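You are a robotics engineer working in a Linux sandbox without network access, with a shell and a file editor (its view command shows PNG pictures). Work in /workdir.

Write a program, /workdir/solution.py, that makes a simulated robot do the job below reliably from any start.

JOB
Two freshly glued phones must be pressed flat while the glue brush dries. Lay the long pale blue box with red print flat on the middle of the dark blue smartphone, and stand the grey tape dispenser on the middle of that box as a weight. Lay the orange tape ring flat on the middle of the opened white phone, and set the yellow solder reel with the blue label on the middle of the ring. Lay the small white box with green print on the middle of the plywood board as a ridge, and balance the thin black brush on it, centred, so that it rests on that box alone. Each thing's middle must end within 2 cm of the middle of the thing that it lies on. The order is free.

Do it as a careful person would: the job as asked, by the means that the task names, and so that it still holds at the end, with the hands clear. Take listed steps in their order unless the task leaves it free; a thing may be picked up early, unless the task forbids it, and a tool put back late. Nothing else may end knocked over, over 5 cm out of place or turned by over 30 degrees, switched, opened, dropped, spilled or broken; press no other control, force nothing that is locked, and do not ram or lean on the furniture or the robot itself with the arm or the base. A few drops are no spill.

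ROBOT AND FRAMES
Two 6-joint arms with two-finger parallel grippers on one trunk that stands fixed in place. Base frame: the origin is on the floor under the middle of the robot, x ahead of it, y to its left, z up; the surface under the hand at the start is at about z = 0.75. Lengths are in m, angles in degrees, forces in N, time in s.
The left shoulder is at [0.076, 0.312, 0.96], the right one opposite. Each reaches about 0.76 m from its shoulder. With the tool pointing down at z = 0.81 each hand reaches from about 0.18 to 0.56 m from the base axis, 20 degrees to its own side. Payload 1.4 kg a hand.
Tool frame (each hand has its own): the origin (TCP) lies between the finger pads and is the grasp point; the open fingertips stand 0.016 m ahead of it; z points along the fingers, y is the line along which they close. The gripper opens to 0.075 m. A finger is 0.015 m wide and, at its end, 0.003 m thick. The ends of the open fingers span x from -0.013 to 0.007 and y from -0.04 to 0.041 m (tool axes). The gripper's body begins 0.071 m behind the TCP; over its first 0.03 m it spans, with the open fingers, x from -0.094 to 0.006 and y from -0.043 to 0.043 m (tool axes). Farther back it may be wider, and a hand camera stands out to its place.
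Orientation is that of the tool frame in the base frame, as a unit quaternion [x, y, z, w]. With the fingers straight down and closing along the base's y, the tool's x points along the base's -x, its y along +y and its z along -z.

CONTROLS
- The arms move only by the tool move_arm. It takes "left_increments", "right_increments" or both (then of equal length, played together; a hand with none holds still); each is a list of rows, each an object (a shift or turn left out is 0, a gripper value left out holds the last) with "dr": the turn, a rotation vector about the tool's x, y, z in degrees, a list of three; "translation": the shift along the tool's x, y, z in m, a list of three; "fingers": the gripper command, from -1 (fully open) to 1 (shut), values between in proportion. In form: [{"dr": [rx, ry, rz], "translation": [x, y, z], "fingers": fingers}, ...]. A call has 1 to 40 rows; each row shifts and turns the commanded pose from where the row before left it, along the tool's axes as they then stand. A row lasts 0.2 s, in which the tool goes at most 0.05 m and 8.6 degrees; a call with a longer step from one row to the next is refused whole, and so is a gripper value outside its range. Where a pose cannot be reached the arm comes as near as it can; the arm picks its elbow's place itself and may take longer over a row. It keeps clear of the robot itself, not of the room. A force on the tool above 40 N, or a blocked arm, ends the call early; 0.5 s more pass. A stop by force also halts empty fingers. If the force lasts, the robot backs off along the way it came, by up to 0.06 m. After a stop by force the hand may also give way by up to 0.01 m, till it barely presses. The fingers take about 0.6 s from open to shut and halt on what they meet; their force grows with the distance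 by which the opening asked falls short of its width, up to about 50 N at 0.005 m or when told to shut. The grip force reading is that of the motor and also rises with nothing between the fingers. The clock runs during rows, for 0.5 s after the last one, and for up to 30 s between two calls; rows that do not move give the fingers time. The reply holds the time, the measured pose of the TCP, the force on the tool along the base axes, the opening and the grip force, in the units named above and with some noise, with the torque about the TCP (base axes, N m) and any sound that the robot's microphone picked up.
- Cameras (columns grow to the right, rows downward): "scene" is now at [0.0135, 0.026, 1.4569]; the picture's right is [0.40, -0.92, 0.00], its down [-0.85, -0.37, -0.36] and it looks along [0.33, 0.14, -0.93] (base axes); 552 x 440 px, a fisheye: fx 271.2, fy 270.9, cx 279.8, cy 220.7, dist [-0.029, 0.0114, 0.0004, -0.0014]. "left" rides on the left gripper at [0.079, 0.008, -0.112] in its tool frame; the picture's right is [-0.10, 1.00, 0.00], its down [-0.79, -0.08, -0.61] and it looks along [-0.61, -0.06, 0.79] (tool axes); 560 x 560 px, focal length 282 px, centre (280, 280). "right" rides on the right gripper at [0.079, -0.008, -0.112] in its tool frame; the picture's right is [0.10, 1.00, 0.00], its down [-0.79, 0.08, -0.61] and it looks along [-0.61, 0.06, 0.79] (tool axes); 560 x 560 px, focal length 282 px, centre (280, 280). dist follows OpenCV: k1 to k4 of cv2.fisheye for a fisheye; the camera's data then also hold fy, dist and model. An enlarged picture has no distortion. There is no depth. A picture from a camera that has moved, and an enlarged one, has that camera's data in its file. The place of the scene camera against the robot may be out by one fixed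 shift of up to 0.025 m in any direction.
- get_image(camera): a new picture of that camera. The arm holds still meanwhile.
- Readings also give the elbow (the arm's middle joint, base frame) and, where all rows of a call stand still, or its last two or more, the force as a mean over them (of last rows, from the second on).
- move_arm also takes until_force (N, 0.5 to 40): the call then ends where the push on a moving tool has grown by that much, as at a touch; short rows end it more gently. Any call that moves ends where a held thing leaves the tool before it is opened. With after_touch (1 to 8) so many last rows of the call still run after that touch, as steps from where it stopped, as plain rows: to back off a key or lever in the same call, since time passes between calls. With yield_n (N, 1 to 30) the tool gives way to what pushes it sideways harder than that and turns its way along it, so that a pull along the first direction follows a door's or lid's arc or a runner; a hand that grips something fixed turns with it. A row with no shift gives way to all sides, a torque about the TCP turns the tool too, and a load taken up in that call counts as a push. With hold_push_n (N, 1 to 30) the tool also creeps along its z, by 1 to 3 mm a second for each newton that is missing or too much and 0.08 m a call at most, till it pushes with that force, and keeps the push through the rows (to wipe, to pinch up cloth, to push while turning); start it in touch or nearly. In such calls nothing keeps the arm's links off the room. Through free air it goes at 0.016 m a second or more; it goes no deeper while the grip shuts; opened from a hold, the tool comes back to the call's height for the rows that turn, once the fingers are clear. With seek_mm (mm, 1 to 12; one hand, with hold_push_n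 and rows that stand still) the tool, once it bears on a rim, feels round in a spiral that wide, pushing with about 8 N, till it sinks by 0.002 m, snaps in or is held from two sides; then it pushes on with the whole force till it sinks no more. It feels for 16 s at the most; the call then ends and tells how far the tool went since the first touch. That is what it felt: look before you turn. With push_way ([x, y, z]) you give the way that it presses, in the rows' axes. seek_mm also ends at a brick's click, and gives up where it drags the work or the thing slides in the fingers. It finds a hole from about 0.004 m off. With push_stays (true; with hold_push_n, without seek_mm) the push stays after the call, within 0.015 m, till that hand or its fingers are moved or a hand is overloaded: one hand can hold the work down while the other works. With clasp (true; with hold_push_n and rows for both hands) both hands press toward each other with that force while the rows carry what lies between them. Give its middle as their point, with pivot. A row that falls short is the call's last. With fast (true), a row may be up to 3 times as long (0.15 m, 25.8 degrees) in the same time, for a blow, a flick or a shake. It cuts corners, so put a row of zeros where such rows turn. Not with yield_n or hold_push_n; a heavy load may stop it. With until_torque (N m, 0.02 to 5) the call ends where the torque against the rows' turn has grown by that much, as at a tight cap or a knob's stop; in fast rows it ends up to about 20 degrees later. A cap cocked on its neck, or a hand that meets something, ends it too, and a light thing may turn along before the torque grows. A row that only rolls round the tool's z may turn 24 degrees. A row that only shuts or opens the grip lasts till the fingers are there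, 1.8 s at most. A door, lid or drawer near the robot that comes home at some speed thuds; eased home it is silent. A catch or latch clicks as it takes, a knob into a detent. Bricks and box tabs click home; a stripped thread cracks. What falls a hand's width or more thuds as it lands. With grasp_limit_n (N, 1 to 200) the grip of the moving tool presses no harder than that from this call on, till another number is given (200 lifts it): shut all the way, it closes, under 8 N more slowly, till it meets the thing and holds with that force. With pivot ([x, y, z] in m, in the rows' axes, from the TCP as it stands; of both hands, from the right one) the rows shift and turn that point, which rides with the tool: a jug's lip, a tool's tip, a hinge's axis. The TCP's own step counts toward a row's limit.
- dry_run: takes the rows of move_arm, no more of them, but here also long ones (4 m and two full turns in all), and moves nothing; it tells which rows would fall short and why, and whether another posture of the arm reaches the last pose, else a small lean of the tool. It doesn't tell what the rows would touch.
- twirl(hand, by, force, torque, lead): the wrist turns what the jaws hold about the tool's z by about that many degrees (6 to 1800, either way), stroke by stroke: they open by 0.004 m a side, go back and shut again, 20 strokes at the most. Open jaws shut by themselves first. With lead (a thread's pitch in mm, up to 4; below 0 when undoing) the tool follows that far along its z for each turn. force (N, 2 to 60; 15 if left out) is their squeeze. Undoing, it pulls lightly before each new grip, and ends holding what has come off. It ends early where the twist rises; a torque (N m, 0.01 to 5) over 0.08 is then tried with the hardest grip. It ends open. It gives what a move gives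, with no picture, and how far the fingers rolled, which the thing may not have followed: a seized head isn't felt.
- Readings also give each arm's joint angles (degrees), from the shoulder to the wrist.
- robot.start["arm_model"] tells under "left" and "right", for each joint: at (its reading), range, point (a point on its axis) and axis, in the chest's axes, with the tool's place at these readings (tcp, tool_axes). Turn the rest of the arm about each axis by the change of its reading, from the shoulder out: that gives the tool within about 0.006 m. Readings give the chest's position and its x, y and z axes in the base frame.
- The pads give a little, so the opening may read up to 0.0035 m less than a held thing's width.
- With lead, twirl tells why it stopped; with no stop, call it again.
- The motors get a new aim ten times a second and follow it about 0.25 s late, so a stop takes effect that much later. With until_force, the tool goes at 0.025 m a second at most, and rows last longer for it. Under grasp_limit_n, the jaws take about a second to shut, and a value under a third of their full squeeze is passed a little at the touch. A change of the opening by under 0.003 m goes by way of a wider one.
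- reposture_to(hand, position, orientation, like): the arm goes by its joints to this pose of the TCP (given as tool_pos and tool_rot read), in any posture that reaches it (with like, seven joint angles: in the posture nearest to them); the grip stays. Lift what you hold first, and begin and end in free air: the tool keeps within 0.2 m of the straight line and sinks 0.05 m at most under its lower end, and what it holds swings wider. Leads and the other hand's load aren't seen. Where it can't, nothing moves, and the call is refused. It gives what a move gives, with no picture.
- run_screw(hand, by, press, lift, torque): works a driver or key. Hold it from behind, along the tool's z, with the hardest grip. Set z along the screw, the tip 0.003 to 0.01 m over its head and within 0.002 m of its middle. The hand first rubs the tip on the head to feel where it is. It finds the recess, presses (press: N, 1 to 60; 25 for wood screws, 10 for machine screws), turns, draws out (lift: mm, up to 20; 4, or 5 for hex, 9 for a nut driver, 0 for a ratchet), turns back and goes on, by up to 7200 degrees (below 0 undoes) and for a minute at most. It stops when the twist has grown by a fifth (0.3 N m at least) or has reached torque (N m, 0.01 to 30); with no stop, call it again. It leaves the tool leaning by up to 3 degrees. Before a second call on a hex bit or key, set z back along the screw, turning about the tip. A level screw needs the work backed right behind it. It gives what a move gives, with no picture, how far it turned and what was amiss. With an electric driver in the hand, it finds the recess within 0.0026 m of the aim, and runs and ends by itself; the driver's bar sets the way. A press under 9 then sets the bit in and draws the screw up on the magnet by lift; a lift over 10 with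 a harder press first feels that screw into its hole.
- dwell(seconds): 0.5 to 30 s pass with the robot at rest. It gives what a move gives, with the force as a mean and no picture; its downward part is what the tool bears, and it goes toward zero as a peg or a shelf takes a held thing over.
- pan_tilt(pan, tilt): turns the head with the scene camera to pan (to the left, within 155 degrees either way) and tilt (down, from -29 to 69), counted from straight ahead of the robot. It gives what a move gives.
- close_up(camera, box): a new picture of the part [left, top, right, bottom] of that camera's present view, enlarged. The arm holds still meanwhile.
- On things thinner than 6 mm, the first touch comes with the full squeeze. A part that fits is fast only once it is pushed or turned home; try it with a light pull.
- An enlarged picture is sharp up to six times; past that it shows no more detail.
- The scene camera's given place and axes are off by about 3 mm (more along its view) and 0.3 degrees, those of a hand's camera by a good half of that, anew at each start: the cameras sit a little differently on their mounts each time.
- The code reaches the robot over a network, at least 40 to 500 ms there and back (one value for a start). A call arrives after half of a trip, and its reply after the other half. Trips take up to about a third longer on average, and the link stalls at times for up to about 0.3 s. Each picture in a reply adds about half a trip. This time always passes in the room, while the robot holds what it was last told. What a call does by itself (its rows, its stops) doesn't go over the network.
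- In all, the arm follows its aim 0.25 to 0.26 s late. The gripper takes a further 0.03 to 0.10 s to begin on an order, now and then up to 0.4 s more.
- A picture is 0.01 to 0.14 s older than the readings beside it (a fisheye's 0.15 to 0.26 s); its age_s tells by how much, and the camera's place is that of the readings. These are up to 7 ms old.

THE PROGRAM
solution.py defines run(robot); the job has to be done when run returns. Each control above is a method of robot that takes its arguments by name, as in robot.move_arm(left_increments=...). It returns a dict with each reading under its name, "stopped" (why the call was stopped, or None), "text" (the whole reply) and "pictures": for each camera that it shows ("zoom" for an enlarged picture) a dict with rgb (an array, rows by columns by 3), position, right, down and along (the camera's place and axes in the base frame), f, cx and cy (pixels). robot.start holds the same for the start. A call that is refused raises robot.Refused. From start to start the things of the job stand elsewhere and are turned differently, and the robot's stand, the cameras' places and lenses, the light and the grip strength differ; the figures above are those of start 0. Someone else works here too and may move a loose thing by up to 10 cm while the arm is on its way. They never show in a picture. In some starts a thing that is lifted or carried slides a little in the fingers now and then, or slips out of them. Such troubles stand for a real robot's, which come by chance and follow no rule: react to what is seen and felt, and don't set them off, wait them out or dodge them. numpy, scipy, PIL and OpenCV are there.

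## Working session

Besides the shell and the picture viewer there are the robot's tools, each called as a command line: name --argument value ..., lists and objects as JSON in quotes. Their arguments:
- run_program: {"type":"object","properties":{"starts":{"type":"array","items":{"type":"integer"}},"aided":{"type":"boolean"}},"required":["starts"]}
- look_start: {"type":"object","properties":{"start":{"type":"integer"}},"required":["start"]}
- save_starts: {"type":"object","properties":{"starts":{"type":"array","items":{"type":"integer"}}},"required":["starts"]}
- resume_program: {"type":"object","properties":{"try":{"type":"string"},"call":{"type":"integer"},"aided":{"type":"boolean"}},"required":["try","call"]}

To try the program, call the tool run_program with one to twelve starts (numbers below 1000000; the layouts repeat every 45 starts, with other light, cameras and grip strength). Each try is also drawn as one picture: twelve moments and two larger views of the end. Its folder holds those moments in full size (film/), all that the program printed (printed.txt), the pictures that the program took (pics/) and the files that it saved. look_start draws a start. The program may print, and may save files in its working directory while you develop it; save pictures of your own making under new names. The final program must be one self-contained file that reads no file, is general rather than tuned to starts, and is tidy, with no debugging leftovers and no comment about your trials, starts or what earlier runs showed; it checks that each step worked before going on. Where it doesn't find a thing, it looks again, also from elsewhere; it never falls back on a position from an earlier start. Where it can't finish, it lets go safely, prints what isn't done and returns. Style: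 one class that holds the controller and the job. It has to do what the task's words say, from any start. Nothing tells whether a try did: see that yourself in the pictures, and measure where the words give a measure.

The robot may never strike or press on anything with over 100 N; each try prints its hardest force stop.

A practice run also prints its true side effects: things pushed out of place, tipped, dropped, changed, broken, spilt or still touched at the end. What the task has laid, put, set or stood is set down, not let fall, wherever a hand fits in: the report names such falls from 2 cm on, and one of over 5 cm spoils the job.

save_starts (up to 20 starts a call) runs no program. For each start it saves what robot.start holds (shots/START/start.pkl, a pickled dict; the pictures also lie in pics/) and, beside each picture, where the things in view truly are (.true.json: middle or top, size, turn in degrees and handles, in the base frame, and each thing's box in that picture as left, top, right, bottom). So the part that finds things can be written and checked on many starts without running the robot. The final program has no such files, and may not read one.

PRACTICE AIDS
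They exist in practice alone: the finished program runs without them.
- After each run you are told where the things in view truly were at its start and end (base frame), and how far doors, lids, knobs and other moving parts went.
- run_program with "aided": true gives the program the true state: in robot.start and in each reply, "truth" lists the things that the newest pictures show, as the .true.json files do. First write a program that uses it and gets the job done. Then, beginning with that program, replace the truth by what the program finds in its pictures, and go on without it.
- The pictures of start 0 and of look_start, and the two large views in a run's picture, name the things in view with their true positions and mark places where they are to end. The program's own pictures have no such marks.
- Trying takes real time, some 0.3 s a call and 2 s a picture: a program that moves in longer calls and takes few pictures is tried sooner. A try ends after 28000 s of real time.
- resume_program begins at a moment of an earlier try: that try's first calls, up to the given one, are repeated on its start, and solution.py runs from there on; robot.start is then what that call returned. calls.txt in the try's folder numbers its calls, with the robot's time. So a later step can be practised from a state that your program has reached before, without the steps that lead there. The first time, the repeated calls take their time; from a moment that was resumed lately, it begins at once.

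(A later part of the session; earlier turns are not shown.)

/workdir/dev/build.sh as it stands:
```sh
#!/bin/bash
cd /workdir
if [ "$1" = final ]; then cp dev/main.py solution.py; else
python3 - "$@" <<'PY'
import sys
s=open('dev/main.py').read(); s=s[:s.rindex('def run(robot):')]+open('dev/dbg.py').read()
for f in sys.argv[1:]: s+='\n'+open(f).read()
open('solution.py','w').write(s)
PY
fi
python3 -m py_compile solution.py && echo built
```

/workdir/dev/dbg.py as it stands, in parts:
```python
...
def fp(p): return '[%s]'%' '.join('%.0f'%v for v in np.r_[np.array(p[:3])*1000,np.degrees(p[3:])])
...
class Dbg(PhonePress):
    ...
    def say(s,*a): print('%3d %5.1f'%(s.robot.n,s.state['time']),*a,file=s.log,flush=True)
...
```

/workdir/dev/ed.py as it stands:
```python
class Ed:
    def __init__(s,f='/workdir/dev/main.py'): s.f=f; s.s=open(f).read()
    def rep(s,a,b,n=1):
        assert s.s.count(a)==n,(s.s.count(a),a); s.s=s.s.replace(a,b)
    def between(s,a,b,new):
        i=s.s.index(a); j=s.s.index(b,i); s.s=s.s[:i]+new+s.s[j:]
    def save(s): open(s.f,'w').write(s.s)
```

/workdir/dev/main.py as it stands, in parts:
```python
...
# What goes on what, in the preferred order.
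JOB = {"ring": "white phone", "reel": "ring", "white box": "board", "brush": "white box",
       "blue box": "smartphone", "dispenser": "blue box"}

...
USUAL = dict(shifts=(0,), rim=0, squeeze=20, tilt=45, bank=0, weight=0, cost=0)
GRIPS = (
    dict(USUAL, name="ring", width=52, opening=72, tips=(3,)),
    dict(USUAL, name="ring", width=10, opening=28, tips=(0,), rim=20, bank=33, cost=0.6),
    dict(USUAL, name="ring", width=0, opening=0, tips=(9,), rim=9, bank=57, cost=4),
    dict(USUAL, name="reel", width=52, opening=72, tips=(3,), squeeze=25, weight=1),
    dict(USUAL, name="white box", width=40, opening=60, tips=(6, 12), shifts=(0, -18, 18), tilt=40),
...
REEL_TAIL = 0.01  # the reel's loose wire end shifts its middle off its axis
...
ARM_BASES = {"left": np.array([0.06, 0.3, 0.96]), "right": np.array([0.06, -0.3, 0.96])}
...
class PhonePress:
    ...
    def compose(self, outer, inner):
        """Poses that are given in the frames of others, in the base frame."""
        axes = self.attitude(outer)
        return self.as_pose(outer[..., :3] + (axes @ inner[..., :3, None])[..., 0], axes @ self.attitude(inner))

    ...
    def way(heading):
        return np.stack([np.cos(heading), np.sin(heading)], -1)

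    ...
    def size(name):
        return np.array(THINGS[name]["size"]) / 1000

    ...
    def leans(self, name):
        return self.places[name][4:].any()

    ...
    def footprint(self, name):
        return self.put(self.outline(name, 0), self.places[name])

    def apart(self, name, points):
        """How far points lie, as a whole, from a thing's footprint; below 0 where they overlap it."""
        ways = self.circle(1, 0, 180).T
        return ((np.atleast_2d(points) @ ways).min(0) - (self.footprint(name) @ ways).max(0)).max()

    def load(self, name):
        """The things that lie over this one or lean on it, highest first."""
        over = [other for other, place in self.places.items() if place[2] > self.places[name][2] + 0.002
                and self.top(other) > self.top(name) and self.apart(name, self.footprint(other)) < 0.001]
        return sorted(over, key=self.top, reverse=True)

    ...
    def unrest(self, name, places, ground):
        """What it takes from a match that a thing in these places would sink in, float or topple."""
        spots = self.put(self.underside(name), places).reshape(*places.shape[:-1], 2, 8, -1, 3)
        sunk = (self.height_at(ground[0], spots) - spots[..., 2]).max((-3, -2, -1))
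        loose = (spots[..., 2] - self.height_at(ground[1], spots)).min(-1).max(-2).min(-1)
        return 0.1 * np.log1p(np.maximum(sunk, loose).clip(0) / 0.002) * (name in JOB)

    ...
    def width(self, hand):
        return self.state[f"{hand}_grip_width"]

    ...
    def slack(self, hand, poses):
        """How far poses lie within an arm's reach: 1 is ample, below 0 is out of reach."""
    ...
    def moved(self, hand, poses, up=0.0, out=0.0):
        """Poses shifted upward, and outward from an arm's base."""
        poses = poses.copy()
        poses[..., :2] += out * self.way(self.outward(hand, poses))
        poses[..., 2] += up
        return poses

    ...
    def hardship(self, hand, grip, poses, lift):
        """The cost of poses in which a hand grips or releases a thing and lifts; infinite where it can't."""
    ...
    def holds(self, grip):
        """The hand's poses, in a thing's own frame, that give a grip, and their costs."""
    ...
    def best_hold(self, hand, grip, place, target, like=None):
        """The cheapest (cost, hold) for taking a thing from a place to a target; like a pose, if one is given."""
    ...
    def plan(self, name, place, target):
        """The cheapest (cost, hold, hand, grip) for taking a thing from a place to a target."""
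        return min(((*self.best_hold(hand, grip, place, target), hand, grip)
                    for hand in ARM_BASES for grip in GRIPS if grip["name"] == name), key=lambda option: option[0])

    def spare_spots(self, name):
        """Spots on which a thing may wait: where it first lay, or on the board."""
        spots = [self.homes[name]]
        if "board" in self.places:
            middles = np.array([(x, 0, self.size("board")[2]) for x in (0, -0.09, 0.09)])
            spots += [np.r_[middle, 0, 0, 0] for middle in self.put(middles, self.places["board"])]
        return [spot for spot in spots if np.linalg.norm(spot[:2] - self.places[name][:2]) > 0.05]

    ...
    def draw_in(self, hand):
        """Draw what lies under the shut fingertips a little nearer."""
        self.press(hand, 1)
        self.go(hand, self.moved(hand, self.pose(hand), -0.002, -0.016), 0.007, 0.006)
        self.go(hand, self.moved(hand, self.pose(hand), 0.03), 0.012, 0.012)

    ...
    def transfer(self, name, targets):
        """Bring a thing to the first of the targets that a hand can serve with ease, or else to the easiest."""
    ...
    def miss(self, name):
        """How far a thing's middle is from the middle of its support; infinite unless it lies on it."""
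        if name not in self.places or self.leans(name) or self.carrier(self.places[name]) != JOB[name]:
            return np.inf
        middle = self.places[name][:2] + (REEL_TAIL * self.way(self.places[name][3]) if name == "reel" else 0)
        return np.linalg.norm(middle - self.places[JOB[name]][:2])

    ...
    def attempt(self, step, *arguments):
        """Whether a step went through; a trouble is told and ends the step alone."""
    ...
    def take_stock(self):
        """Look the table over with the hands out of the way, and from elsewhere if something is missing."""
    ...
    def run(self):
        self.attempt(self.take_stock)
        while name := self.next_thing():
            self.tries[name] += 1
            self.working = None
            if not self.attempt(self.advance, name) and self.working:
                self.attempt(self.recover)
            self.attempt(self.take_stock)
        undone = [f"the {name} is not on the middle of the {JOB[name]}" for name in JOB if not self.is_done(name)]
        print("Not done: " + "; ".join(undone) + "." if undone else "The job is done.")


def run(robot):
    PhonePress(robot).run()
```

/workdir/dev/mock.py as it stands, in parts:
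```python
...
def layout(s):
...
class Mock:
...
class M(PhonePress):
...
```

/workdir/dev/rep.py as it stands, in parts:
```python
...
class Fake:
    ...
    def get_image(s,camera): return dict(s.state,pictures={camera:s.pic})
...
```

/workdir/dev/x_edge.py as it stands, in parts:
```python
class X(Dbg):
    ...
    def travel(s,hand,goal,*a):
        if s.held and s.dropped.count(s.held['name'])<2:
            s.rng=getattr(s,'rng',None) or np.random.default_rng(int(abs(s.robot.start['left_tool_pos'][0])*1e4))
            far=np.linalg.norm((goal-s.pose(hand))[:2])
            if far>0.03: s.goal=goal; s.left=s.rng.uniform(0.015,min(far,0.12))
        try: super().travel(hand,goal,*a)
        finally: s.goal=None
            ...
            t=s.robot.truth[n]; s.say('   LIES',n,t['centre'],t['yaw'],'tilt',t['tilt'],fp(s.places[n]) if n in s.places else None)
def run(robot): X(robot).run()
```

```bash
cd /workdir/dev; export OMP_NUM_THREADS=1; python3 - <<'EOF'
from ed import Ed
e=Ed()
e.rep("np.square([0.005, 0.005, 0.008, 0.12, 0.2, 0.2 * (name != \"brush\")])","np.square([0.006, 0.006, 0.02, 0.16, 0.25, 0.25 * (name != \"brush\")])")
e.rep("random.multivariate_normal(mean, spread, 400)","random.multivariate_normal(mean, spread, 500)")
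e.rep("places, free)[0])[:25]","places, free)[0])[:20]")
e.rep("0.25 * spread + 0.75 * np.cov","0.3 * spread + 0.7 * np.cov")
e.rep("""        self.working = None
        self.tried = []
""","""        self.working = None
        self.troubled = None
        self.tried = []
""")
e.rep("""        upset = not hidden and (self.leans(name) or unrest.max() > 0.1 or score > staying + 0.25)
""","""        upset = not hidden and (name == self.troubled or self.leans(name) or unrest.max() > 0.1
                                or score > staying + 0.25)
""")
e.rep("""        hand, grip = self.working
        name = grip["name"]
""","""        hand, grip = self.working
        name = self.troubled = grip["name"]
""")
e.rep("""            self.working = None
            if not self.attempt(self.advance""","""            self.working = self.troubled = None
            if not self.attempt(self.advance""")
e.rep("""    dict(USUAL, name="dispenser", width=58, opening=75, tips=(13, 18), squeeze=200, weight=6),
""","""    dict(USUAL, name="dispenser", width=58, opening=75, tips=(13, 18), squeeze=200, weight=6),
    dict(USUAL, name="dispenser", width=58, opening=68, tips=(13, 18, 25), squeeze=200, weight=6, cost=1),
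""")
e.rep("""        \"\"\"Bring a thing to the first of the targets that a hand can serve with ease, or else to the easiest.\"\"\"
""","""        \"\"\"Bring a thing to the first target that a hand serves with ease, else to the easiest; False if to none.\"\"\"
""")
e.rep("""        if cost == np.inf:
            raise RuntimeError(f"no hand can bring the {name} to its place")
        self.working""","""        if cost == np.inf:
            return False
        self.working""")
e.between("""            self.draw_in(hand)

    def advance""","    def recover","""            self.draw_in(hand)
        return True

    def crowd(self, name):
        \"\"\"The free things of the job that lie close to this one or to its place; its support last.\"\"\"
        reach = self.size(name)[0] / 2 + 0.015
        close = [other for other in JOB if other != name and other in self.places and not self.load(other)
                 and (self.apart(other, self.footprint(name)) < 0.025
                      or self.miss(other) > 0.02 and self.apart(other, self.places[JOB[name]][:3]) < reach)]
        return sorted(close, key=lambda other: other == JOB[name])

    def advance(self, name):
        \"\"\"One step toward a thing's place: place it, pass it to the other hand's side, or make room for it.\"\"\"
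        relays = (spot for spot in self.spare_spots(name) if self.plan(name, spot, JOB[name])[0] < 3)
        if not self.load(name) and self.transfer(name, itertools.chain([JOB[name]], relays)):
            return
        for other in self.load(name)[:1] or self.crowd(name):
            if self.transfer(other, self.spare_spots(other)):
                if other == JOB[name]:  # the support would be put back, and be in the way again
                    self.take_stock()
                    self.transfer(name, self.spare_spots(name))
                return
        raise RuntimeError(f"no hand can bring the {name} to its place")

""")
e.save()
EOF
awk 'length>120{print FILENAME": "FNR": "length}' main.py
cat > t30.py <<'EOF'
# mock with awkward landings of the reel / dispenser / brush (flat ones)
from mock import *
import io,contextlib
def setup(k,case,rng):
    R=Mock(); P=R.P=M(R); P.out=[]; P.places=layout(k); P.homes=dict(P.places); pl=P.places
    for n,s in JOB.items():
        pl[n]=pl[s]+(0,0,P.size(s)[2],0,0,0)
    pl['reel'][:2]-=REEL_TAIL*P.way(pl['reel'][3])
    if case=='disp':
        side=rng.choice([-1,1]); gap=rng.uniform(0,.012)
        pl['dispenser']=P.compose(pl['smartphone'],np.array([rng.uniform(-.04,.04),side*(.038+.029+gap),0,rng.choice([0,np.pi]),0,0])); tag='gap %.0f'%(gap*1000)
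    if case=='disp2':
        side=rng.choice([-1,1]); pl['blue box']=P.compose(pl['smartphone'],np.array([0,-side*.02,.009,0,0,0]))
        pl['dispenser']=P.compose(pl['smartphone'],np.array([rng.uniform(-.04,.04),side*.036,.009,rng.choice([0,np.pi]),0,0])); tag=''
    if case=='reel':
        side=rng.choice([-1,1]); pl['ring']=P.compose(pl['white phone'],np.array([side*.03,0,.007,0,0,0])); pl['reel']=P.compose(pl['white phone'],np.array([-side*.026,0,.007,0,0,0])); tag=''
    if case=='brush':
        side=rng.choice([-1,1]); pl['brush']=P.compose(pl['board'],np.array([0,side*.027,.009,0,0,0])); tag=''
    return P,tag
for k in eval(sys.argv[1]):
  for case in sys.argv[2:]:
    P,tag=setup(k,case,np.random.default_rng(k)); b=io.StringIO()
    with contextlib.redirect_stdout(b): P.run()
    print(k,case,tag,'|'.join(P.out),b.getvalue().replace('The job is done.\n','').replace('\n',' ')[:200],flush=True)
EOF
(timeout 400 python3 t30.py "range(0,45,5)" disp disp2 > /tmp/o0.txt 2>&1 &) ; timeout 400 python3 t30.py "range(0,45,5)" reel brush > /tmp/o1.txt 2>&1; sleep 10; cat /tmp/o0.txt /tmp/o1.txt | cut -c1-330
```

```text
main.py: 188: 126
0 disp gap 3 blx>SPOT l35 3.8|blx l20 2.1|blx>SPOT l25 2.1|blx l30 2.2|blx>SPOT l25 2.5|blx l20 2.5|blx>SPOT l35 2.5|blx l30 2.6|blx>SPOT l25 2.9|blx l40 2.7|blx>SPOT l15 2.9|blx l20 2.9|blx>SPOT l35 2.9|blx l30 3.0|blx>SPOT l25 3.3|blx l40 3.1|blx>SPOT l15 3.3|blx l20 3.3 Trouble: the fingers did not close on the blue box. Not 
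0 disp2   Trouble: no hand can bring the blue box to its place. Trouble: no hand can bring the blue box to its place. Trouble: no hand can bring the blue box to its place. Trouble: no hand can bring the blue bo
5 disp gap 10 blx>SPOT l30 2.1|blx l30 0.8|blx>SPOT l30 0.7|blx l20 1.0|blx>SPOT l30 1.1|blx l30 1.2|blx>SPOT l20 1.3|blx l20 1.4|blx>SPOT l30 1.5|blx l30 1.6|blx>SPOT l45 1.5|blx l30 0.8|blx>SPOT l20 1.7|blx l20 1.8|blx>SPOT l30 1.9|blx l30 2.0|blx>SPOT l45 1.9|blx l20 1.1|blx>SPOT l20 2.1|blx l40 2.1 Not done: the dispenser is
5 disp2   Trouble: no hand can bring the blue box to its place. Trouble: no hand can bring the blue box to its place. Trouble: no hand can bring the blue box to its place. Trouble: no hand can bring the blue bo
10 disp gap 2 blx>SPOT l40 2.7|blx l40 2.7|blx>SPOT l40 3.1|blx l40 3.1|blx>SPOT l40 3.5|blx l40 3.5|blx>SPOT l20 3.8|blx l15 4.5|blx>SPOT l40 3.9 Trouble: the fingers did not close on the blue box. Trouble: the fingers did not close on the blue box. Trouble: the fingers did not close on the blue box. Trouble: the fingers did no
0 reel  rel>SPOT r25 0.1|rig r25 0.1|rel r25 0.0 
0 brush  whx>SPOT r15 2.1|brh>SPOT r15 0.3|whx r15 0.1|brh r15 0.1 
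5 reel  rel>SPOT r25 0.1|rig r25 0.1|rel r25 0.0 
5 brush  whx>SPOT r15 1.9|brh>SPOT r10 0.2|whx r15 0.0|brh r15 0.1 
10 reel  rel>SPOT r25 0.1|rig r25 0.1|rel r25 0.0 
10 brush  whx>SPOT r15 2.1|brh>SPOT r15 0.3|whx r15 0.0|brh r15 0.0 
15 reel  rel>SPOT r20 0.1|rig r25 0.0|rel r20 0.0 
15 brush  whx>SPOT r15 2.0|brh>SPOT r15 0.2|whx r15 0.0|brh r15 0.1 
20 reel  rel>SPOT r20 0.1|rig r15 0.0|rel r15 0.0 
20 brush  whx>SPOT l25 2.0|brh>SPOT r15 0.3|whx l25 0.1|brh r15 0.5 
25 reel  rel>SPOT r35 0.2|rig r35 0.2|rel r35 0.2 
25 brush  whx>SPOT r15 2.1|brh>SPOT r15 0.3|whx r15 0.0|brh r15 0.0 
30 reel  rel>SPOT r30 0.2|rig r30 0.1|rel r30 0.1 
30 brush  whx>SPOT r20 2.0|brh>SPOT r25 0.3|whx r15 0.0|brh r20 0.1 
35 reel  rel>SPOT r25 0.1|rig r20 0.0|rel r20 0.0 
35 brush  whx>SPOT r15 2.1|brh>SPOT r15 0.2|whx r15 0.1|brh r15 0.1 
40 reel  rel>SPOT r35 0.2|rig r35 0.2|rel r35 0.2 
40 brush  whx>SPOT r15 2.1|brh>SPOT r15 0.3|whx r15 0.0|brh r15 0.1 
```

```bash
cd /workdir/dev; export OMP_NUM_THREADS=1; pkill -f t30.py; sed -i 's/^for k in eval(sys.argv\[1\]):/for k in eval(sys.argv[1]) if __name__=="__main__" else []:/' t30.py; cat > /tmp/q.py <<'EOF'
import sys; sys.path.insert(0,'/workdir/dev')
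from t30 import *
for k in range(0,45,5):
    P,tag=setup(k,'disp',np.random.default_rng(k)); n='dispenser'; print(k,tag,fp(P.places['smartphone']),fp(P.places[n]),P.load(n),P.load('blue box'))
    for h in ARM_BASES:
        g=[g for g in GRIPS if g['name']==n][1]; holds,c=P.holds(g); poses=P.compose(P.places[n],holds)
        sl=np.minimum(P.slack(h,poses),P.slack(h,P.moved(h,poses,.062,.012))); hd=P.hardship(h,g,poses,.05)
        print('    ',h,'slack %.1f'%sl.max(),'hard %.1f'%hd.min(),['%.1f'%P.best_hold(h,g,P.places[n],t)[0] for t in ['blue box']+P.spare_spots(n)])
EOF
python3 /tmp/q.py
```

```text
0 gap 3 [560 117 750 270 0 0] [630 154 750 90 0 0] [] []
     left slack -2.7 hard inf ['inf', 'inf', 'inf', 'inf', 'inf']
     right slack -5.9 hard inf ['inf', 'inf', 'inf', 'inf', 'inf']
5 gap 10 [560 117 750 270 0 0] [637 116 750 90 0 0] [] []
     left slack -3.0 hard inf ['inf', 'inf', 'inf', 'inf', 'inf']
     right slack -5.4 hard inf ['inf', 'inf', 'inf', 'inf', 'inf']
10 gap 2 [560 117 750 270 0 0] [629 91 750 90 0 0] [] []
     left slack -2.7 hard inf ['inf', 'inf', 'inf', 'inf', 'inf']
     right slack -4.6 hard inf ['inf', 'inf', 'inf', 'inf', 'inf']
15 gap 10 [510 167 750 270 0 0] [587 179 750 90 0 0] [] []
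     left slack -0.6 hard inf ['inf', 'inf', 'inf', 'inf', 'inf']
     right slack -4.6 hard inf ['inf', 'inf', 'inf', 'inf', 'inf']
20 gap 6 [510 67 750 270 0 0] [583 97 750 -90 0 0] [] []
     left slack -0.3 hard inf ['inf', 'inf', 'inf', 'inf', 'inf']
     right slack -2.6 hard inf ['inf', 'inf', 'inf', 'inf', 'inf']
25 gap 0 [610 67 750 270 0 0] [677 90 750 -90 0 0] [] []
     left slack -5.0 hard inf ['inf', 'inf', 'inf', 'inf', 'inf']
     right slack -6.8 hard inf ['inf', 'inf', 'inf', 'inf', 'inf']
30 gap 5 [560 167 750 270 0 0] [488 200 750 -90 0 0] [] []
     left slack 2.7 hard 0.3 ['1.8', '1.5', 'inf', 'inf', 'inf']
     right slack -1.7 hard inf ['inf', 'inf', 'inf', 'inf', 'inf']
35 gap 6 [510 167 750 270 0 0] [437 132 750 -90 0 0] [] []
     left slack 3.8 hard 0.2 ['1.5', '1.4', 'inf', 'inf', 'inf']
     right slack 2.3 hard 0.1 ['2.7', 'inf', 'inf', 'inf', 'inf']
40 gap 8 [610 67 750 270 0 0] [685 32 750 90 0 0] [] []
     left slack -5.8 hard inf ['inf', 'inf', 'inf', 'inf', 'inf']
     right slack -6.4 hard inf ['inf', 'inf', 'inf', 'inf', 'inf']
```

```bash
cd /workdir/dev; export OMP_NUM_THREADS=1; python3 - <<'EOF'
from ed import Ed
e=Ed()
e.between("    def crowd(self, name):","    def advance(","""    def movable(self, name, targets, without=None):
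        \"\"\"Whether a hand could take a thing to any of the targets, were another thing not there.\"\"\"
        places = self.places
        self.places = {other: place for other, place in places.items() if other != without}
        try:
            return any(self.plan(name, places[name], target)[0] < np.inf for target in targets)
        finally:
            self.places = places

    def hindrances(self, name):
        \"\"\"The free things of the job that keep a thing from its place, or wedge it in where it lies.\"\"\"
        for other in [other for other in JOB if other != name and other in self.places and not self.load(other)]:
            targets = self.spare_spots(name) if other == JOB[name] else [JOB[name]]
            if self.movable(name, targets, other) and not self.movable(name, targets):
                yield other

""")
e.rep("self.crowd(name)","self.hindrances(name)")
e.rep("""squeeze=200, weight=6, cost=1),
""","""squeeze=200, weight=6, cost=1),
    dict(USUAL, name="dispenser", width=58, opening=75, tips=(4,), squeeze=200, weight=6, bank=26, cost=2),
""")
e.rep("""        return np.concatenate([spots, np.stack([np.arctan2(-xy, yy), np.arctan2(zx, zz), np.arcsin(zy.clip(-1, 1))], -1)], -1)
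""","""        angles = np.stack([np.arctan2(-xy, yy), np.arctan2(zx, zz), np.arcsin(zy.clip(-1, 1))], -1)
        return np.concatenate([spots, angles], -1)
""")
e.save()
EOF
(timeout 400 python3 t30.py "range(0,45,5)" disp  > /tmp/o0.txt 2>&1 &) ; timeout 400 python3 t30.py "range(0,45,10)" disp2 reel brush > /tmp/o1.txt 2>&1; sleep 20; cat /tmp/o0.txt /tmp/o1.txt | cut -c1-230
```

```text
0 disp gap 3 blx>SPOT l35 3.8|dir>SPOT l25 5.2|blx l25 0.5|dir l35 0.5 
5 disp gap 10 dir l35 6.9 Trouble: the fingers did not close on the dispenser. Trouble: the fingers did not close on the dispenser. 
10 disp gap 2 blx>SPOT l40 2.7|dir>SPOT l35 5.3|blx l25 0.5|dir l35 0.5 
15 disp gap 10 dir l20 4.7 
20 disp gap 6 dir l45 8.5 Trouble: the fingers did not close on the dispenser. Trouble: the fingers did not close on the dispenser. 
25 disp gap 0  Trouble: no hand can bring the dispenser to its place. Trouble: no hand can bring the dispenser to its place. Trouble: no hand can bring the dispenser to its place. Trouble: no hand can bring the disp
30 disp gap 5 dir l35 1.9 Trouble: the fingers did not close on the dispenser. Trouble: the fingers did not close on the dispenser. Trouble: the fingers did not close on the dispenser. 
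35 disp gap 6 dir l5 0.8 Trouble: the fingers did not close on the dispenser. 
40 disp gap 8  Trouble: no hand can bring the dispenser to its place. Trouble: no hand can bring the dispenser to its place. Trouble: no hand can bring the dispenser to its place. Trouble: no hand can bring the disp
0 disp2   Trouble: no hand can bring the blue box to its place. Trouble: no hand can bring the blue box to its place. Trouble: no hand can bring the blue box to its place. Trouble: no hand can bring the blue bo
0 reel  rel>SPOT r25 0.1|rig r25 0.1|rel r25 0.0 
0 brush  whx>SPOT r15 2.1|brh>SPOT r15 0.3|whx r15 0.1|brh r15 0.1 
10 disp2   Trouble: no hand can bring the blue box to its place. Trouble: no hand can bring the blue box to its place. Trouble: no hand can bring the blue box to its place. Trouble: no hand can bring the blue bo
10 reel  rel>SPOT r25 0.1|rig r25 0.1|rel r25 0.0 
10 brush  whx>SPOT r15 2.1|brh>SPOT r15 0.3|whx r15 0.0|brh r15 0.0 
20 disp2   Trouble: the fingers did not close on the dispenser. Trouble: the fingers did not close on the dispenser. Trouble: the fingers did not close on the dispenser. Trouble: the fingers did not close on the
20 reel  rel>SPOT r20 0.1|rig r15 0.0|rel r15 0.0 
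20 brush  whx>SPOT l25 2.0|brh>SPOT r15 0.3|whx l25 0.1|brh r15 0.5 
30 disp2   Trouble: the fingers did not close on the dispenser. Trouble: the fingers did not close on the dispenser. Trouble: the fingers did not close on the dispenser. Trouble: the fingers did not close on the
30 reel  rel>SPOT r30 0.2|rig r30 0.1|rel r30 0.1 
30 brush  whx>SPOT r20 2.0|brh>SPOT r25 0.3|whx r15 0.0|brh r20 0.1 
40 disp2   Trouble: no hand can bring the blue box to its place. Trouble: no hand can bring the blue box to its place. Trouble: no hand can bring the blue box to its place. Trouble: no hand can bring the blue bo
40 reel  rel>SPOT r35 0.2|rig r35 0.2|rel r35 0.2 
40 brush  whx>SPOT r15 2.1|brh>SPOT r15 0.3|whx r15 0.0|brh r15 0.1 
```

```bash
cd /workdir/dev; cat > x_bank.py <<'EOF'
class X(Dbg):
    def holds(s,grip):
        h,c=super().holds(grip)
        if grip['name']=='dispenser' and s.tries['dispenser']<3: c=c+np.where(np.abs(h[:,5])<np.radians(21),50,0)
        return h,c
    def pick(s,hand,grip,hold):
        super().pick(hand,grip,hold)
        if grip['name']=='dispenser':
            o=s.robot.r.get_image(camera='scene'); t=[t for t in o['truth'] if t['name']=='tape dispenser']
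            s.say('   HELD',t and (t[0]['centre'],t[0]['yaw'],t[0]['tilt']),fp(s.compose(s.places['dispenser'],np.r_[0,0,.036,0,0,0])),s.width(hand))
def run(robot):
    x=X(robot); x.tries.update({'ring':10,'reel':10,'white box':10,'brush':10}); x.run()
EOF
./build.sh dev/x_bank.py
```

```text
built
```

run_program --starts '[7,15,29]' --aided true

```text
start 7: the program ran to its end; ended at 215 s after 134 calls; force stops 0; side effects: none; picture: runs/029_start7/film.png
truly, at the start (base frame, m): blue cable box middle [0.344, 0.158, 0.762], turned 90.0 degrees; blue smartphone middle [0.56, 0.117, 0.754], turned 180.0 degrees; tape dispenser middle [0.472, 0.245, 0.786], turned -180.0 degrees; heat tape roll middle [0.673, 0.097, 0.756], turned 94.0 degrees; opened white phone middle [0.58, -0.1, 0.753], turned 90.0 degrees; solder reel middle [0.63, -0.231, 0.763], turned 90.0 degrees; small white cable box middle [0.48, -0.179, 0.765], turned 90.0 degrees; plywood work board middle [0.327, -0.07, 0.754], turned -88.0 degrees; black board brush middle [0.521, -0.319, 0.758], turned 180.0 degrees; phone battery middle [0.58, -0.128, 0.754], turned 91.0 degrees; dark phone mid-frame middle [0.69, 0.245, 0.753], turned 82.0 degrees; steel tweezers middle [0.317, -0.44, 0.754], turned 90.0 degrees; tweezers leg middle [0.323, -0.45, 0.754], turned to -0.0 degrees (shut 0.0, open 5.0); pale phone mid-frame middle [0.42, -0.45, 0.753], turned 90.0 degrees; red glue box middle [0.675, 0.46, 0.81], turned 95.0 degrees
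truly, at the end (base frame, m): blue cable box middle [0.559, 0.116, 0.771], turned 89.0 degrees; blue smartphone middle [0.56, 0.117, 0.754], turned -180.0 degrees; tape dispenser middle [0.559, 0.118, 0.819], turned 98.0 degrees; heat tape roll middle [0.673, 0.097, 0.756], turned 94.0 degrees; opened white phone middle [0.58, -0.1, 0.753], turned 90.0 degrees; solder reel middle [0.63, -0.231, 0.763], turned 90.0 degrees; small white cable box middle [0.48, -0.179, 0.765], turned 90.0 degrees; plywood work board middle [0.327, -0.07, 0.754], turned -88.0 degrees; black board brush middle [0.521, -0.319, 0.758], turned 180.0 degrees; steel tweezers middle [0.317, -0.44, 0.754], turned 90.0 degrees; tweezers leg middle [0.323, -0.45, 0.754], turned to -0.0 degrees (shut 0.0, open 5.0); red screwdriver middle [0.4, 0.511, 0.756], turned 90.0 degrees; pale phone mid-frame middle [0.42, -0.45, 0.753], turned 90.0 degrees; white adaptor box middle [0.565, -0.55, 0.78], turned 86.0 degrees
truly, parts that move: tweezers leg turns from 0 (shut) to 5 (open) degrees: -0 at the start, -0 to -0 on the way, -0 at the end; phone power key slides from 0 (shut) to 1 (open) mm: -0 at the start, -0 to -0 on the way, -0 at the end; phone quieter key slides from 0 (shut) to 1 (open) mm: -0 at the start, -0 to -0 on the way, -0 at the end; phone louder key slides from 0 (shut) to 1 (open) mm: -0 at the start, -0 to -0 on the way, -0 at the end
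Trouble: the fingers did not close on the dispenser.
Trouble: the fingers did not close on the dispenser.
Not done: the ring is not on the middle of the white phone; the reel is not on the middle of the ring; the white box is not on the middle of the board; the brush is not on the middle of the white box.

start 15: the program ran to its end; ended at 130 s after 88 calls; force stops 0; side effects: none; picture: runs/029_start15/film.png
truly, at the start (base frame, m): blue cable box middle [0.345, 0.257, 0.762], turned 90.0 degrees; blue smartphone middle [0.51, 0.167, 0.754], turned 180.0 degrees; tape dispenser middle [0.465, 0.298, 0.786], turned -180.0 degrees; heat tape roll middle [0.607, 0.146, 0.756], turned -75.0 degrees; opened white phone middle [0.53, -0.05, 0.753], turned 90.0 degrees; solder reel middle [0.58, -0.181, 0.763], turned 90.0 degrees; small white cable box middle [0.298, -0.12, 0.765], turned 90.0 degrees; plywood work board middle [0.4, 0.05, 0.754], turned 90.0 degrees; black board brush middle [0.295, -0.208, 0.758], turned 180.0 degrees; phone battery middle [0.53, -0.078, 0.754], turned 91.0 degrees; tweezers leg middle [0.273, -0.4, 0.754], turned to -0.0 degrees (shut 0.0, open 5.0); steel tweezers middle [0.267, -0.39, 0.754], turned 90.0 degrees; pale phone mid-frame middle [0.37, -0.4, 0.753], turned 90.0 degrees; red screwdriver middle [0.35, 0.561, 0.756], turned 90.0 degrees; dark phone mid-frame middle [0.64, 0.295, 0.753], turned 82.0 degrees; steel parts dish middle [0.692, -0.212, 0.757], turned 90.0 degrees
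truly, at the end (base frame, m): blue cable box middle [0.51, 0.17, 0.771], turned 91.0 degrees; blue smartphone middle [0.51, 0.167, 0.754], turned -180.0 degrees; tape dispenser middle [0.507, 0.169, 0.819], turned 92.0 degrees; heat tape roll middle [0.607, 0.146, 0.756], turned -75.0 degrees; opened white phone middle [0.53, -0.05, 0.753], turned 90.0 degrees; solder reel middle [0.58, -0.181, 0.763], turned 90.0 degrees; small white cable box middle [0.298, -0.12, 0.765], turned 90.0 degrees; plywood work board middle [0.4, 0.05, 0.754], turned 90.0 degrees; black board brush middle [0.295, -0.208, 0.758], turned 180.0 degrees; steel tweezers middle [0.267, -0.39, 0.754], turned 90.0 degrees; tweezers leg middle [0.273, -0.4, 0.754], turned to -0.0 degrees (shut 0.0, open 5.0); pale phone mid-frame middle [0.37, -0.4, 0.753], turned 90.0 degrees; red screwdriver middle [0.35, 0.561, 0.756], turned 90.0 degrees; white adaptor box middle [0.515, -0.5, 0.78], turned 86.0 degrees; red glue box middle [0.625, 0.51, 0.81], turned 95.0 degrees
truly, parts that move: tweezers leg turns from 0 (shut) to 5 (open) degrees: -0 at the start, -0 to -0 on the way, -0 at the end; phone power key slides from 0 (shut) to 1 (open) mm: -0 at the start, -0 to -0 on the way, -0 at the end
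Not done: the ring is not on the middle of the white phone; the reel is not on the middle of the ring; the white box is not on the middle of the board; the brush is not on the middle of the white box.

start 29: the program ran to its end; ended at 135 s after 94 calls; force stops 0; side effects: none; picture: runs/029_start29/film.png
truly, at the start (base frame, m): blue cable box middle [0.325, 0.221, 0.762], turned 90.0 degrees; blue smartphone middle [0.56, 0.117, 0.754], turned 180.0 degrees; tape dispenser middle [0.447, 0.41, 0.786], turned -180.0 degrees; heat tape roll middle [0.653, 0.074, 0.756], turned 95.0 degrees; opened white phone middle [0.58, -0.1, 0.753], turned 90.0 degrees; solder reel middle [0.63, -0.231, 0.763], turned 90.0 degrees; small white cable box middle [0.353, -0.119, 0.765], turned 90.0 degrees; plywood work board middle [0.45, 0.0, 0.754], turned 90.0 degrees; black board brush middle [0.356, -0.318, 0.758], turned 180.0 degrees; phone battery middle [0.58, -0.128, 0.754], turned 91.0 degrees; tweezers leg middle [0.323, -0.45, 0.754], turned to -0.0 degrees (shut 0.0, open 5.0); steel tweezers middle [0.317, -0.44, 0.754], turned 90.0 degrees; pale phone mid-frame middle [0.42, -0.45, 0.753], turned 90.0 degrees; red screwdriver middle [0.4, 0.511, 0.756], turned 90.0 degrees; iron stand middle [0.783, -0.103, 0.792], turned 90.0 degrees
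truly, at the end (base frame, m): blue cable box middle [0.557, 0.116, 0.771], turned 91.0 degrees; blue smartphone middle [0.56, 0.117, 0.754], turned -180.0 degrees; tape dispenser middle [0.562, 0.116, 0.819], turned 100.0 degrees; heat tape roll middle [0.653, 0.074, 0.756], turned 95.0 degrees; opened white phone middle [0.58, -0.1, 0.753], turned 90.0 degrees; solder reel middle [0.63, -0.231, 0.763], turned 90.0 degrees; small white cable box middle [0.353, -0.119, 0.765], turned 90.0 degrees; plywood work board middle [0.45, 0.0, 0.754], turned 90.0 degrees; black board brush middle [0.356, -0.318, 0.758], turned 180.0 degrees; steel tweezers middle [0.317, -0.44, 0.754], turned 90.0 degrees; tweezers leg middle [0.323, -0.45, 0.754], turned to -0.0 degrees (shut 0.0, open 5.0); red screwdriver middle [0.4, 0.511, 0.756], turned 90.0 degrees; pale phone mid-frame middle [0.42, -0.45, 0.753], turned 90.0 degrees; white adaptor box middle [0.565, -0.55, 0.78], turned 86.0 degrees
truly, parts that move: tweezers leg turns from 0 (shut) to 5 (open) degrees: -0 at the start, -0 to -0 on the way, -0 at the end; phone power key slides from 0 (shut) to 1 (open) mm: -0 at the start, -0 to -0 on the way, -0 at the end
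Trouble: the fingers did not close on the dispenser.
Not done: the ring is not on the middle of the white phone; the reel is not on the middle of the ring; the white box is not on the middle of the board; the brush is not on the middle of the white box.
```

```bash
cd /workdir; for s in 7 15 29; do echo "== $s"; sed -n '/ADVANCE dispenser/,$p' runs/029_start$s/dbg.txt | grep -v "look \|errs\|SURVEY" | cut -c1-170 | head -60; done
```

```text
== 7
 48  74.7 ADVANCE dispenser [459 238 750 0 0 0]
 48  74.7   plan dispenser  blue box 50.59 left [454 238 780 0 30 0]
 48  74.7   plan dispenser  blue box 51.59 left [454 238 780 0 30 0]
 48  74.7   plan dispenser  blue box 3.67 left [454 243 785 0 30 -22]
 48  74.7   plan dispenser  blue box 5.85 right [450 232 787 0 45 26]
 49  79.8     fingers 75 -> 75.0 0.0 [0 0 0 0 0 -0]
 51  83.6     go left [454 243 875 0 30 -22] off [-4 1 -2 1 -1 0] calls 2 slack 4.1 F [-5.3  0.7 -0.2]
 52  83.6    track dispenser True stay 1.56 seen 0.91 best 1.56 [-1 1 0 -0 0 0]   (-0 -1)
 52  83.6   plan dispenser  blue box 3.65 left [454 243 785 0 30 -22]
 55  88.4     go left [454 243 871 0 30 -22] off [1 -0 0 -0 0 -0] calls 3 slack 4.1 F [-0.4 -1.4  1.7]
 56  88.4    track dispenser True stay 1.50 seen 0.84 best 1.50 [-1 1 0 -1 0 0]   (-0 -1)
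 56  88.4   plan dispenser  blue box 3.66 left [454 243 785 0 30 -22]
 58  93.8     go left [454 243 786 0 30 -22] off [-1 0 -1 -0 -0 -0] calls 2 slack 4.1 F [ 0.2 -0.1  2.5]
 59  95.7     fingers 0 -> 64.5 53.4 [-0 -0 5 0 0 -0]
 59  95.7 TROUBLE RuntimeError('the fingers did not close on the dispenser')
 60  97.0     fingers 75 -> 75.0 0.1 [0 0 -3 -0 0 0]
 62  99.8     go left [453 244 880 1 30 -22] off [1 -1 2 -0 -0 0] calls 2 slack 4.1 F [ 5.4  0.5 -2.7]
 64 103.7     go left [220 480 1000 29 0 0] off [-1 2 4 0 1 -0] calls 2 slack 0.3 F [-1.4 -3.  -2.3]
 70 103.7    miss {'blue box': 2.7} missing []
 70 103.7 ADVANCE dispenser [459 238 750 0 0 0]
 70 103.7   plan dispenser  blue box 50.59 left [454 238 780 -0 30 0]
 70 103.7   plan dispenser  blue box 51.59 left [454 238 780 -0 30 0]
 70 103.7   plan dispenser  blue box 3.66 left [454 232 785 -0 30 22]
 70 103.7   plan dispenser  blue box 5.94 right [450 232 787 -0 45 26]
 71 113.3     fingers 75 -> 75.0 0.1 [0 1 0 -0 0 -0]
 73 117.1     go left [454 232 893 0 30 22] off [-2 2 -6 -0 -1 -0] calls 2 slack 4.6 F [-7.4  4.4 -0.8]
 74 118.4     go left [454 232 875 0 30 22] off [3 -1 4 -0 0 0] calls 1 slack 4.9 F [-3.1  0.6  1.9]
 75 118.4    track dispenser True stay 1.50 seen 0.88 best 1.50 [-2 0 0 -0 0 0]   (-0 -2)
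 75 118.4   plan dispenser  blue box 3.56 left [454 232 785 -0 30 22]
 79 124.5     go left [454 232 871 0 30 22] off [-0 -1 2 0 0 -0] calls 4 slack 4.7 F [ 1.   1.1 -1.7]
 80 124.5    track dispenser True stay 0.10 seen 0.89 best 0.21 [10 5 0 -0 0 0] MOVED [-61 37 0 -1 0 0] search 1.55 0.51 [-61 37 0 -1 0 0] (1 -2)
 80 124.5   plan dispenser  blue box 3.57 left [392 270 785 -1 30 22]
 82 134.1     go left [392 270 871 -1 30 22] off [1 -0 1 0 0 -0] calls 2 slack 3.2 F [ 1.2 -1.7 -0.5]
 83 134.1    track dispenser True stay 1.59 seen 0.88 best 1.59 [-2 -1 0 0 0 0]   (1 -2)
 83 134.1   plan dispenser  blue box 3.54 left [392 270 785 -1 30 22]
 85 139.9     go left [392 270 786 -1 30 22] off [-0 -1 -1 -0 -0 0] calls 2 slack 3.2 F [-0.5 -1.1  2.5]
 86 141.2     fingers 0 -> 65.8 50.6 [-0 -0 2 -0 0 0]
 86 141.2 TROUBLE RuntimeError('the fingers did not close on the dispenser')
 87 142.5     fingers 75 -> 74.9 0.1 [1 0 -1 0 0 -0]
 88 144.4     go left [392 269 878 -1 30 22] off [-4 2 -9 -0 -1 0] calls 1 slack 3.2 F [ 0.3 -1.5 -2.8]
 89 145.8     go left [388 271 893 -2 29 22] off [0 1 0 -0 -0 0] calls 1 slack 3.2 F [ 0.3 -1.1 -2.4]
 91 149.6     go left [220 480 1000 29 0 0] off [-1 -1 3 -0 1 0] calls 2 slack 0.5 F [-2.6 -4.  -2.9]
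 97 149.6    miss {'blue box': 2.7} missing []
 97 149.6 ADVANCE dispenser [398 274 750 -1 0 0]
 97 149.6   plan dispenser  blue box 0.49 left [392 275 780 -1 30 0]
 97 149.6   plan dispenser  blue box 1.49 left [392 275 780 -1 30 0]
 97 149.6   plan dispenser  blue box 2.49 left [393 275 771 -1 25 0]
 97 149.6   plan dispenser  blue box 6.72 right [388 269 787 -1 45 26]
 98 159.4     fingers 75 -> 74.9 0.1 [0 1 0 -0 0 -0]
100 163.2     go left [392 275 870 -1 30 0] off [1 1 3 0 0 0] calls 2 slack 2.8 F [-2.1  1.7  1.9]
101 163.2    track dispenser True stay 1.48 seen 0.86 best 1.47 [5 0 0 -0 0 0]   (0 -2)
101 163.2   plan dispenser  blue box 0.58 left [392 275 780 -1 30 0]
103 167.4     go left [392 275 857 -1 30 0] off [1 -0 0 0 0 0] calls 2 slack 2.9 F [-1.4  0.9  0.6]
104 167.4    track dispenser True stay 1.43 seen 0.89 best 1.43 [-2 1 0 -1 0 0]  search 1.43 0.89 [-2 0 0 -1 0 0] (0 -2)
104 167.4   plan dispenser  blue box 0.58 left [392 275 780 -1 30 0]
106 178.0     go left [392 275 781 -1 30 0] off [-1 1 1 0 -0 -0] calls 2 slack 2.9 F [-0.3  0.4  2.7]
107 179.4     fingers 0 -> 57.7 53.9 [-0 -1 -1 0 -0 0]
111 184.2     go left [391 275 801 -1 30 -0] off [-2 -0 -1 0 -0 -0] calls 3 slack 2.9 F [ 1.9 -0.3 -8.6]
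111 184.2    HELD ([0.407, 0.282, 0.804], 179.0, 0) [396 275 805 -1 -0 -0] 0.0577
112 185.8     go left [390 275 833 -1 30 -0] off [-4 -0 -1 0 0 -0] calls 1 slack 2.9 F [  4.    0.9 -10.1]
== 15
 51  72.6 ADVANCE dispenser [457 306 750 0 0 0]
 51  72.6   plan dispenser  blue box 50.41 left [456 306 780 0 15 0]
 51  72.6   plan dispenser  blue box 51.41 left [456 306 780 0 15 0]
 51  72.6   plan dispenser  blue box 3.45 left [456 300 785 0 15 22]
 52  77.4     fingers 75 -> 75.1 0.0 [-0 1 0 0 0 -0]
 54  81.3     go left [456 300 893 0 15 22] off [1 -0 -3 1 0 0] calls 2 slack 3.2 F [-8.6  1.9 -0.9]
 55  82.5     go left [456 300 875 0 15 22] off [3 -1 3 0 1 0] calls 1 slack 3.5 F [0.1 0.  0.9]
 56  82.5    track dispenser True stay 1.57 seen 0.97 best 1.57 [2 0 0 -0 0 0]   (-1 0)
 56  82.5   plan dispenser  blue box 3.45 left [456 300 785 0 15 22]
 60  88.1     go left [456 300 871 0 15 22] off [0 -0 1 -0 0 0] calls 4 slack 3.9 F [-4.1  2.3 -1.6]
 61  88.1    track dispenser True stay 1.58 seen 0.97 best 1.58 [2 0 0 -0 0 0]   (-1 0)
 61  88.1   plan dispenser  blue box 3.45 left [456 300 785 0 15 22]
 63  93.7     go left [456 300 786 0 15 22] off [1 0 1 -0 0 0] calls 2 slack 5.3 F [-0.7 -0.9  1.9]
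 64  95.5     fingers 0 -> 63.5 52.0 [-0 -1 6 -0 0 -0]
 68 100.6     go left [457 299 813 0 15 22] off [-3 -0 -1 0 -0 -0] calls 3 slack 4.9 F [ 2.  -0.6 -7.9]
 68 100.6    HELD ([0.462, 0.294, 0.801], -179.0, 12) [454 301 805 0 -0 21] 0.0603
 69 102.2     go left [454 298 850 0 15 21] off [-4 -0 -3 -0 -0 0] calls 1 slack 4.3 F [-1.3  1.6 -8.8]
 71 107.1     go left [500 178 850 -89 15 0] off [5 4 4 -0 -1 1] calls 2 slack 2.9 F [-9.4  2.4 -6.2]
 73 109.2     go left [500 178 847 -89 15 0] off [1 -1 0 -0 0 -0] calls 2 slack 3.0 F [-2.3  0.8 -6. ]
 74 109.2    track blue box True stay 0.70 seen 0.00 best 0.70 [0 0 0 0 0 0]  search 0.50 0.39 [-48 36 0 188 0 0] (0 0)
 75 116.2     go left [500 178 832 -89 15 0] off [-1 0 1 -0 -0 0] calls 1 slack 2.9 F [-8.4  1.9 -4.4]
 76 119.2     press [3 -1 -1 0 1 1] F [ 4.6 -0.9  2.4]
 77 120.5     fingers 75 -> 75.0 0.0 [0 -0 -0 -0 -0 0]
 78 122.4     go left [503 178 923 -89 15 2] off [-1 0 -9 -0 -0 -1] calls 1 slack 1.5 F [ 4.9 -1.2 -0.9]
 81 128.0     go left [220 480 1000 29 0 0] off [-7 -3 2 0 0 0] calls 3 slack 0.4 F [-2.4 -2.5 -3. ]
 87 128.0    track dispenser True stay 1.37 seen 1.00 best 1.47 [-4 -1 0 1 0 0] MOVED [-4 -1 0 1 0 0]  (-0 -0)
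 87 128.0    miss {'blue box': 3.4, 'dispenser': 1.8} missing []
== 29
 43  62.1 ADVANCE dispenser [459 407 750 0 0 0]
 43  62.1   plan dispenser  blue box 50.58 left [453 407 780 0 30 0]
 43  62.1   plan dispenser  blue box 51.58 left [453 407 780 0 30 0]
 43  62.1   plan dispenser  blue box 3.64 left [453 401 785 0 30 22]
 44  65.8     fingers 75 -> 75.0 0.1 [-0 1 0 0 0 -0]
 46  69.3     go left [453 401 875 0 30 22] off [1 -0 1 1 0 -0] calls 2 slack 3.7 F [-2.1  0.   1.2]
 47  69.3    track dispenser True stay 1.65 seen 0.88 best 1.65 [-1 0 0 0 0 0]   (-1 0)
 47  69.3   plan dispenser  blue box 3.66 left [453 401 785 0 30 22]
 49  74.4     go left [453 401 786 0 30 22] off [-0 1 -0 0 -0 0] calls 2 slack 3.7 F [ 3.6  1.6 -0.2]
 50  75.6     fingers 0 -> 66.6 51.9 [-0 0 2 -0 -0 1]
 50  75.6 TROUBLE RuntimeError('the fingers did not close on the dispenser')
 51  77.4     fingers 75 -> 74.9 0.1 [-0 -1 4 -0 0 -1]
 53  80.0     go left [452 402 884 0 30 22] off [2 -1 1 -0 0 -0] calls 2 slack 3.7 F [ 5.1 -0.7 -1.8]
 55  83.7     go left [220 480 1000 29 0 0] off [0 -1 3 1 1 -0] calls 2 slack 0.6 F [ 0.4 -1.5 -0.7]
 61  83.7    miss {'blue box': 1.7} missing []
 61  83.7 ADVANCE dispenser [459 407 750 1 0 0]
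 61  83.7   plan dispenser  blue box 50.58 left [453 407 780 1 30 0]
 61  83.7   plan dispenser  blue box 51.58 left [453 407 780 1 30 0]
 61  83.7   plan dispenser  blue box 3.67 left [453 412 785 1 30 -22]
 62  92.0     fingers 75 -> 74.9 0.1 [0 0 0 0 0 0]
 64  95.6     go left [453 412 875 1 30 -22] off [-5 -1 -5 -0 -1 -0] calls 2 slack 4.7 F [-6.4 -2.4 -0.6]
 65  95.6    track dispenser True stay 1.60 seen 0.87 best 1.60 [-1 0 0 -0 0 0]   (-1 1)
 65  95.6   plan dispenser  blue box 3.65 left [453 412 785 1 30 -22]
 70 103.3     go left [453 412 786 1 30 -22] off [-3 -1 -3 0 -1 -1] calls 5 slack 4.7 F [-0.8 -0.8 -0.4]
 71 104.7     fingers 0 -> 63.8 55.5 [1 2 8 0 0 1]
 74 108.6     go left [451 413 811 1 29 -22] off [-3 -2 -1 0 -0 -0] calls 2 slack 4.8 F [ 5.   3.  -8.5]
 74 108.6    HELD ([0.444, 0.411, 0.804], -179.0, 12) [456 409 804 2 -0 -22] 0.0613
 75 109.9     go left [448 411 847 2 29 -22] off [-6 -2 -3 0 -1 -0] calls 1 slack 4.7 F [-1.4 -1.2 -9.3]
 79 116.1     go left [570 122 846 -78 29 0] off [2 1 1 -0 -0 0] calls 4 slack 1.6 F [ 2.5 -0.4 -4.4]
 80 116.1    track blue box True stay 1.12 seen 0.03 best 1.16 [6 3 0 6 0 0]  search 0.98 0.35 [-14 53 0 76 0 0] (1 1)
 81 122.7     go left [570 122 831 -78 29 0] off [-1 1 0 -0 -1 -0] calls 1 slack 1.8 F [ 2.8 -0.5 -4.2]
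 82 125.7     press [-0 -2 -3 -0 1 1] F [ 8.3 -2.2  0.5]
 83 126.9     fingers 75 -> 75.0 0.0 [6 -3 1 -0 1 2]
 84 128.7     go left [575 118 921 -79 32 2] off [0 -0 2 -0 1 0] calls 1 slack 0.7 F [-2.8  0.2 -2.6]
 87 134.1     go left [220 480 1000 29 0 0] off [-3 -4 0 1 0 -0] calls 3 slack 0.5 F [-2.6 -5.4 -3.9]
 93 134.1    track dispenser True stay 1.29 seen 1.00 best 1.46 [4 0 0 -1 0 0] MOVED [4 0 0 -1 0 0]  (-0 0)
 93 134.1    miss {'blue box': 1.7, 'dispenser': 3.7} missing []
```

```bash
cd /workdir/dev; sed -i 's/width=58, opening=75, tips=(4,)/width=62, opening=75, tips=(4,)/' main.py; sed -e "s/s.dropped.count(s.held\['name'\])<2/s.held['name'] in ('reel','dispenser') and s.dropped.count(s.held['name'])<2/" -e "s/^def run(robot): X(robot).run()/def run(robot):\n    x=X(robot); x.tries.update({'white box':10,'brush':10}); x.run()/" x_edge.py > x_two.py; tail -3 x_two.py; ./build.sh dev/x_two.py
```

```text
            t=s.robot.truth[n]; s.say('   LIES',n,t['centre'],t['yaw'],'tilt',t['tilt'],fp(s.places[n]) if n in s.places else None)
def run(robot):
    x=X(robot); x.tries.update({'white box':10,'brush':10}); x.run()
built
```

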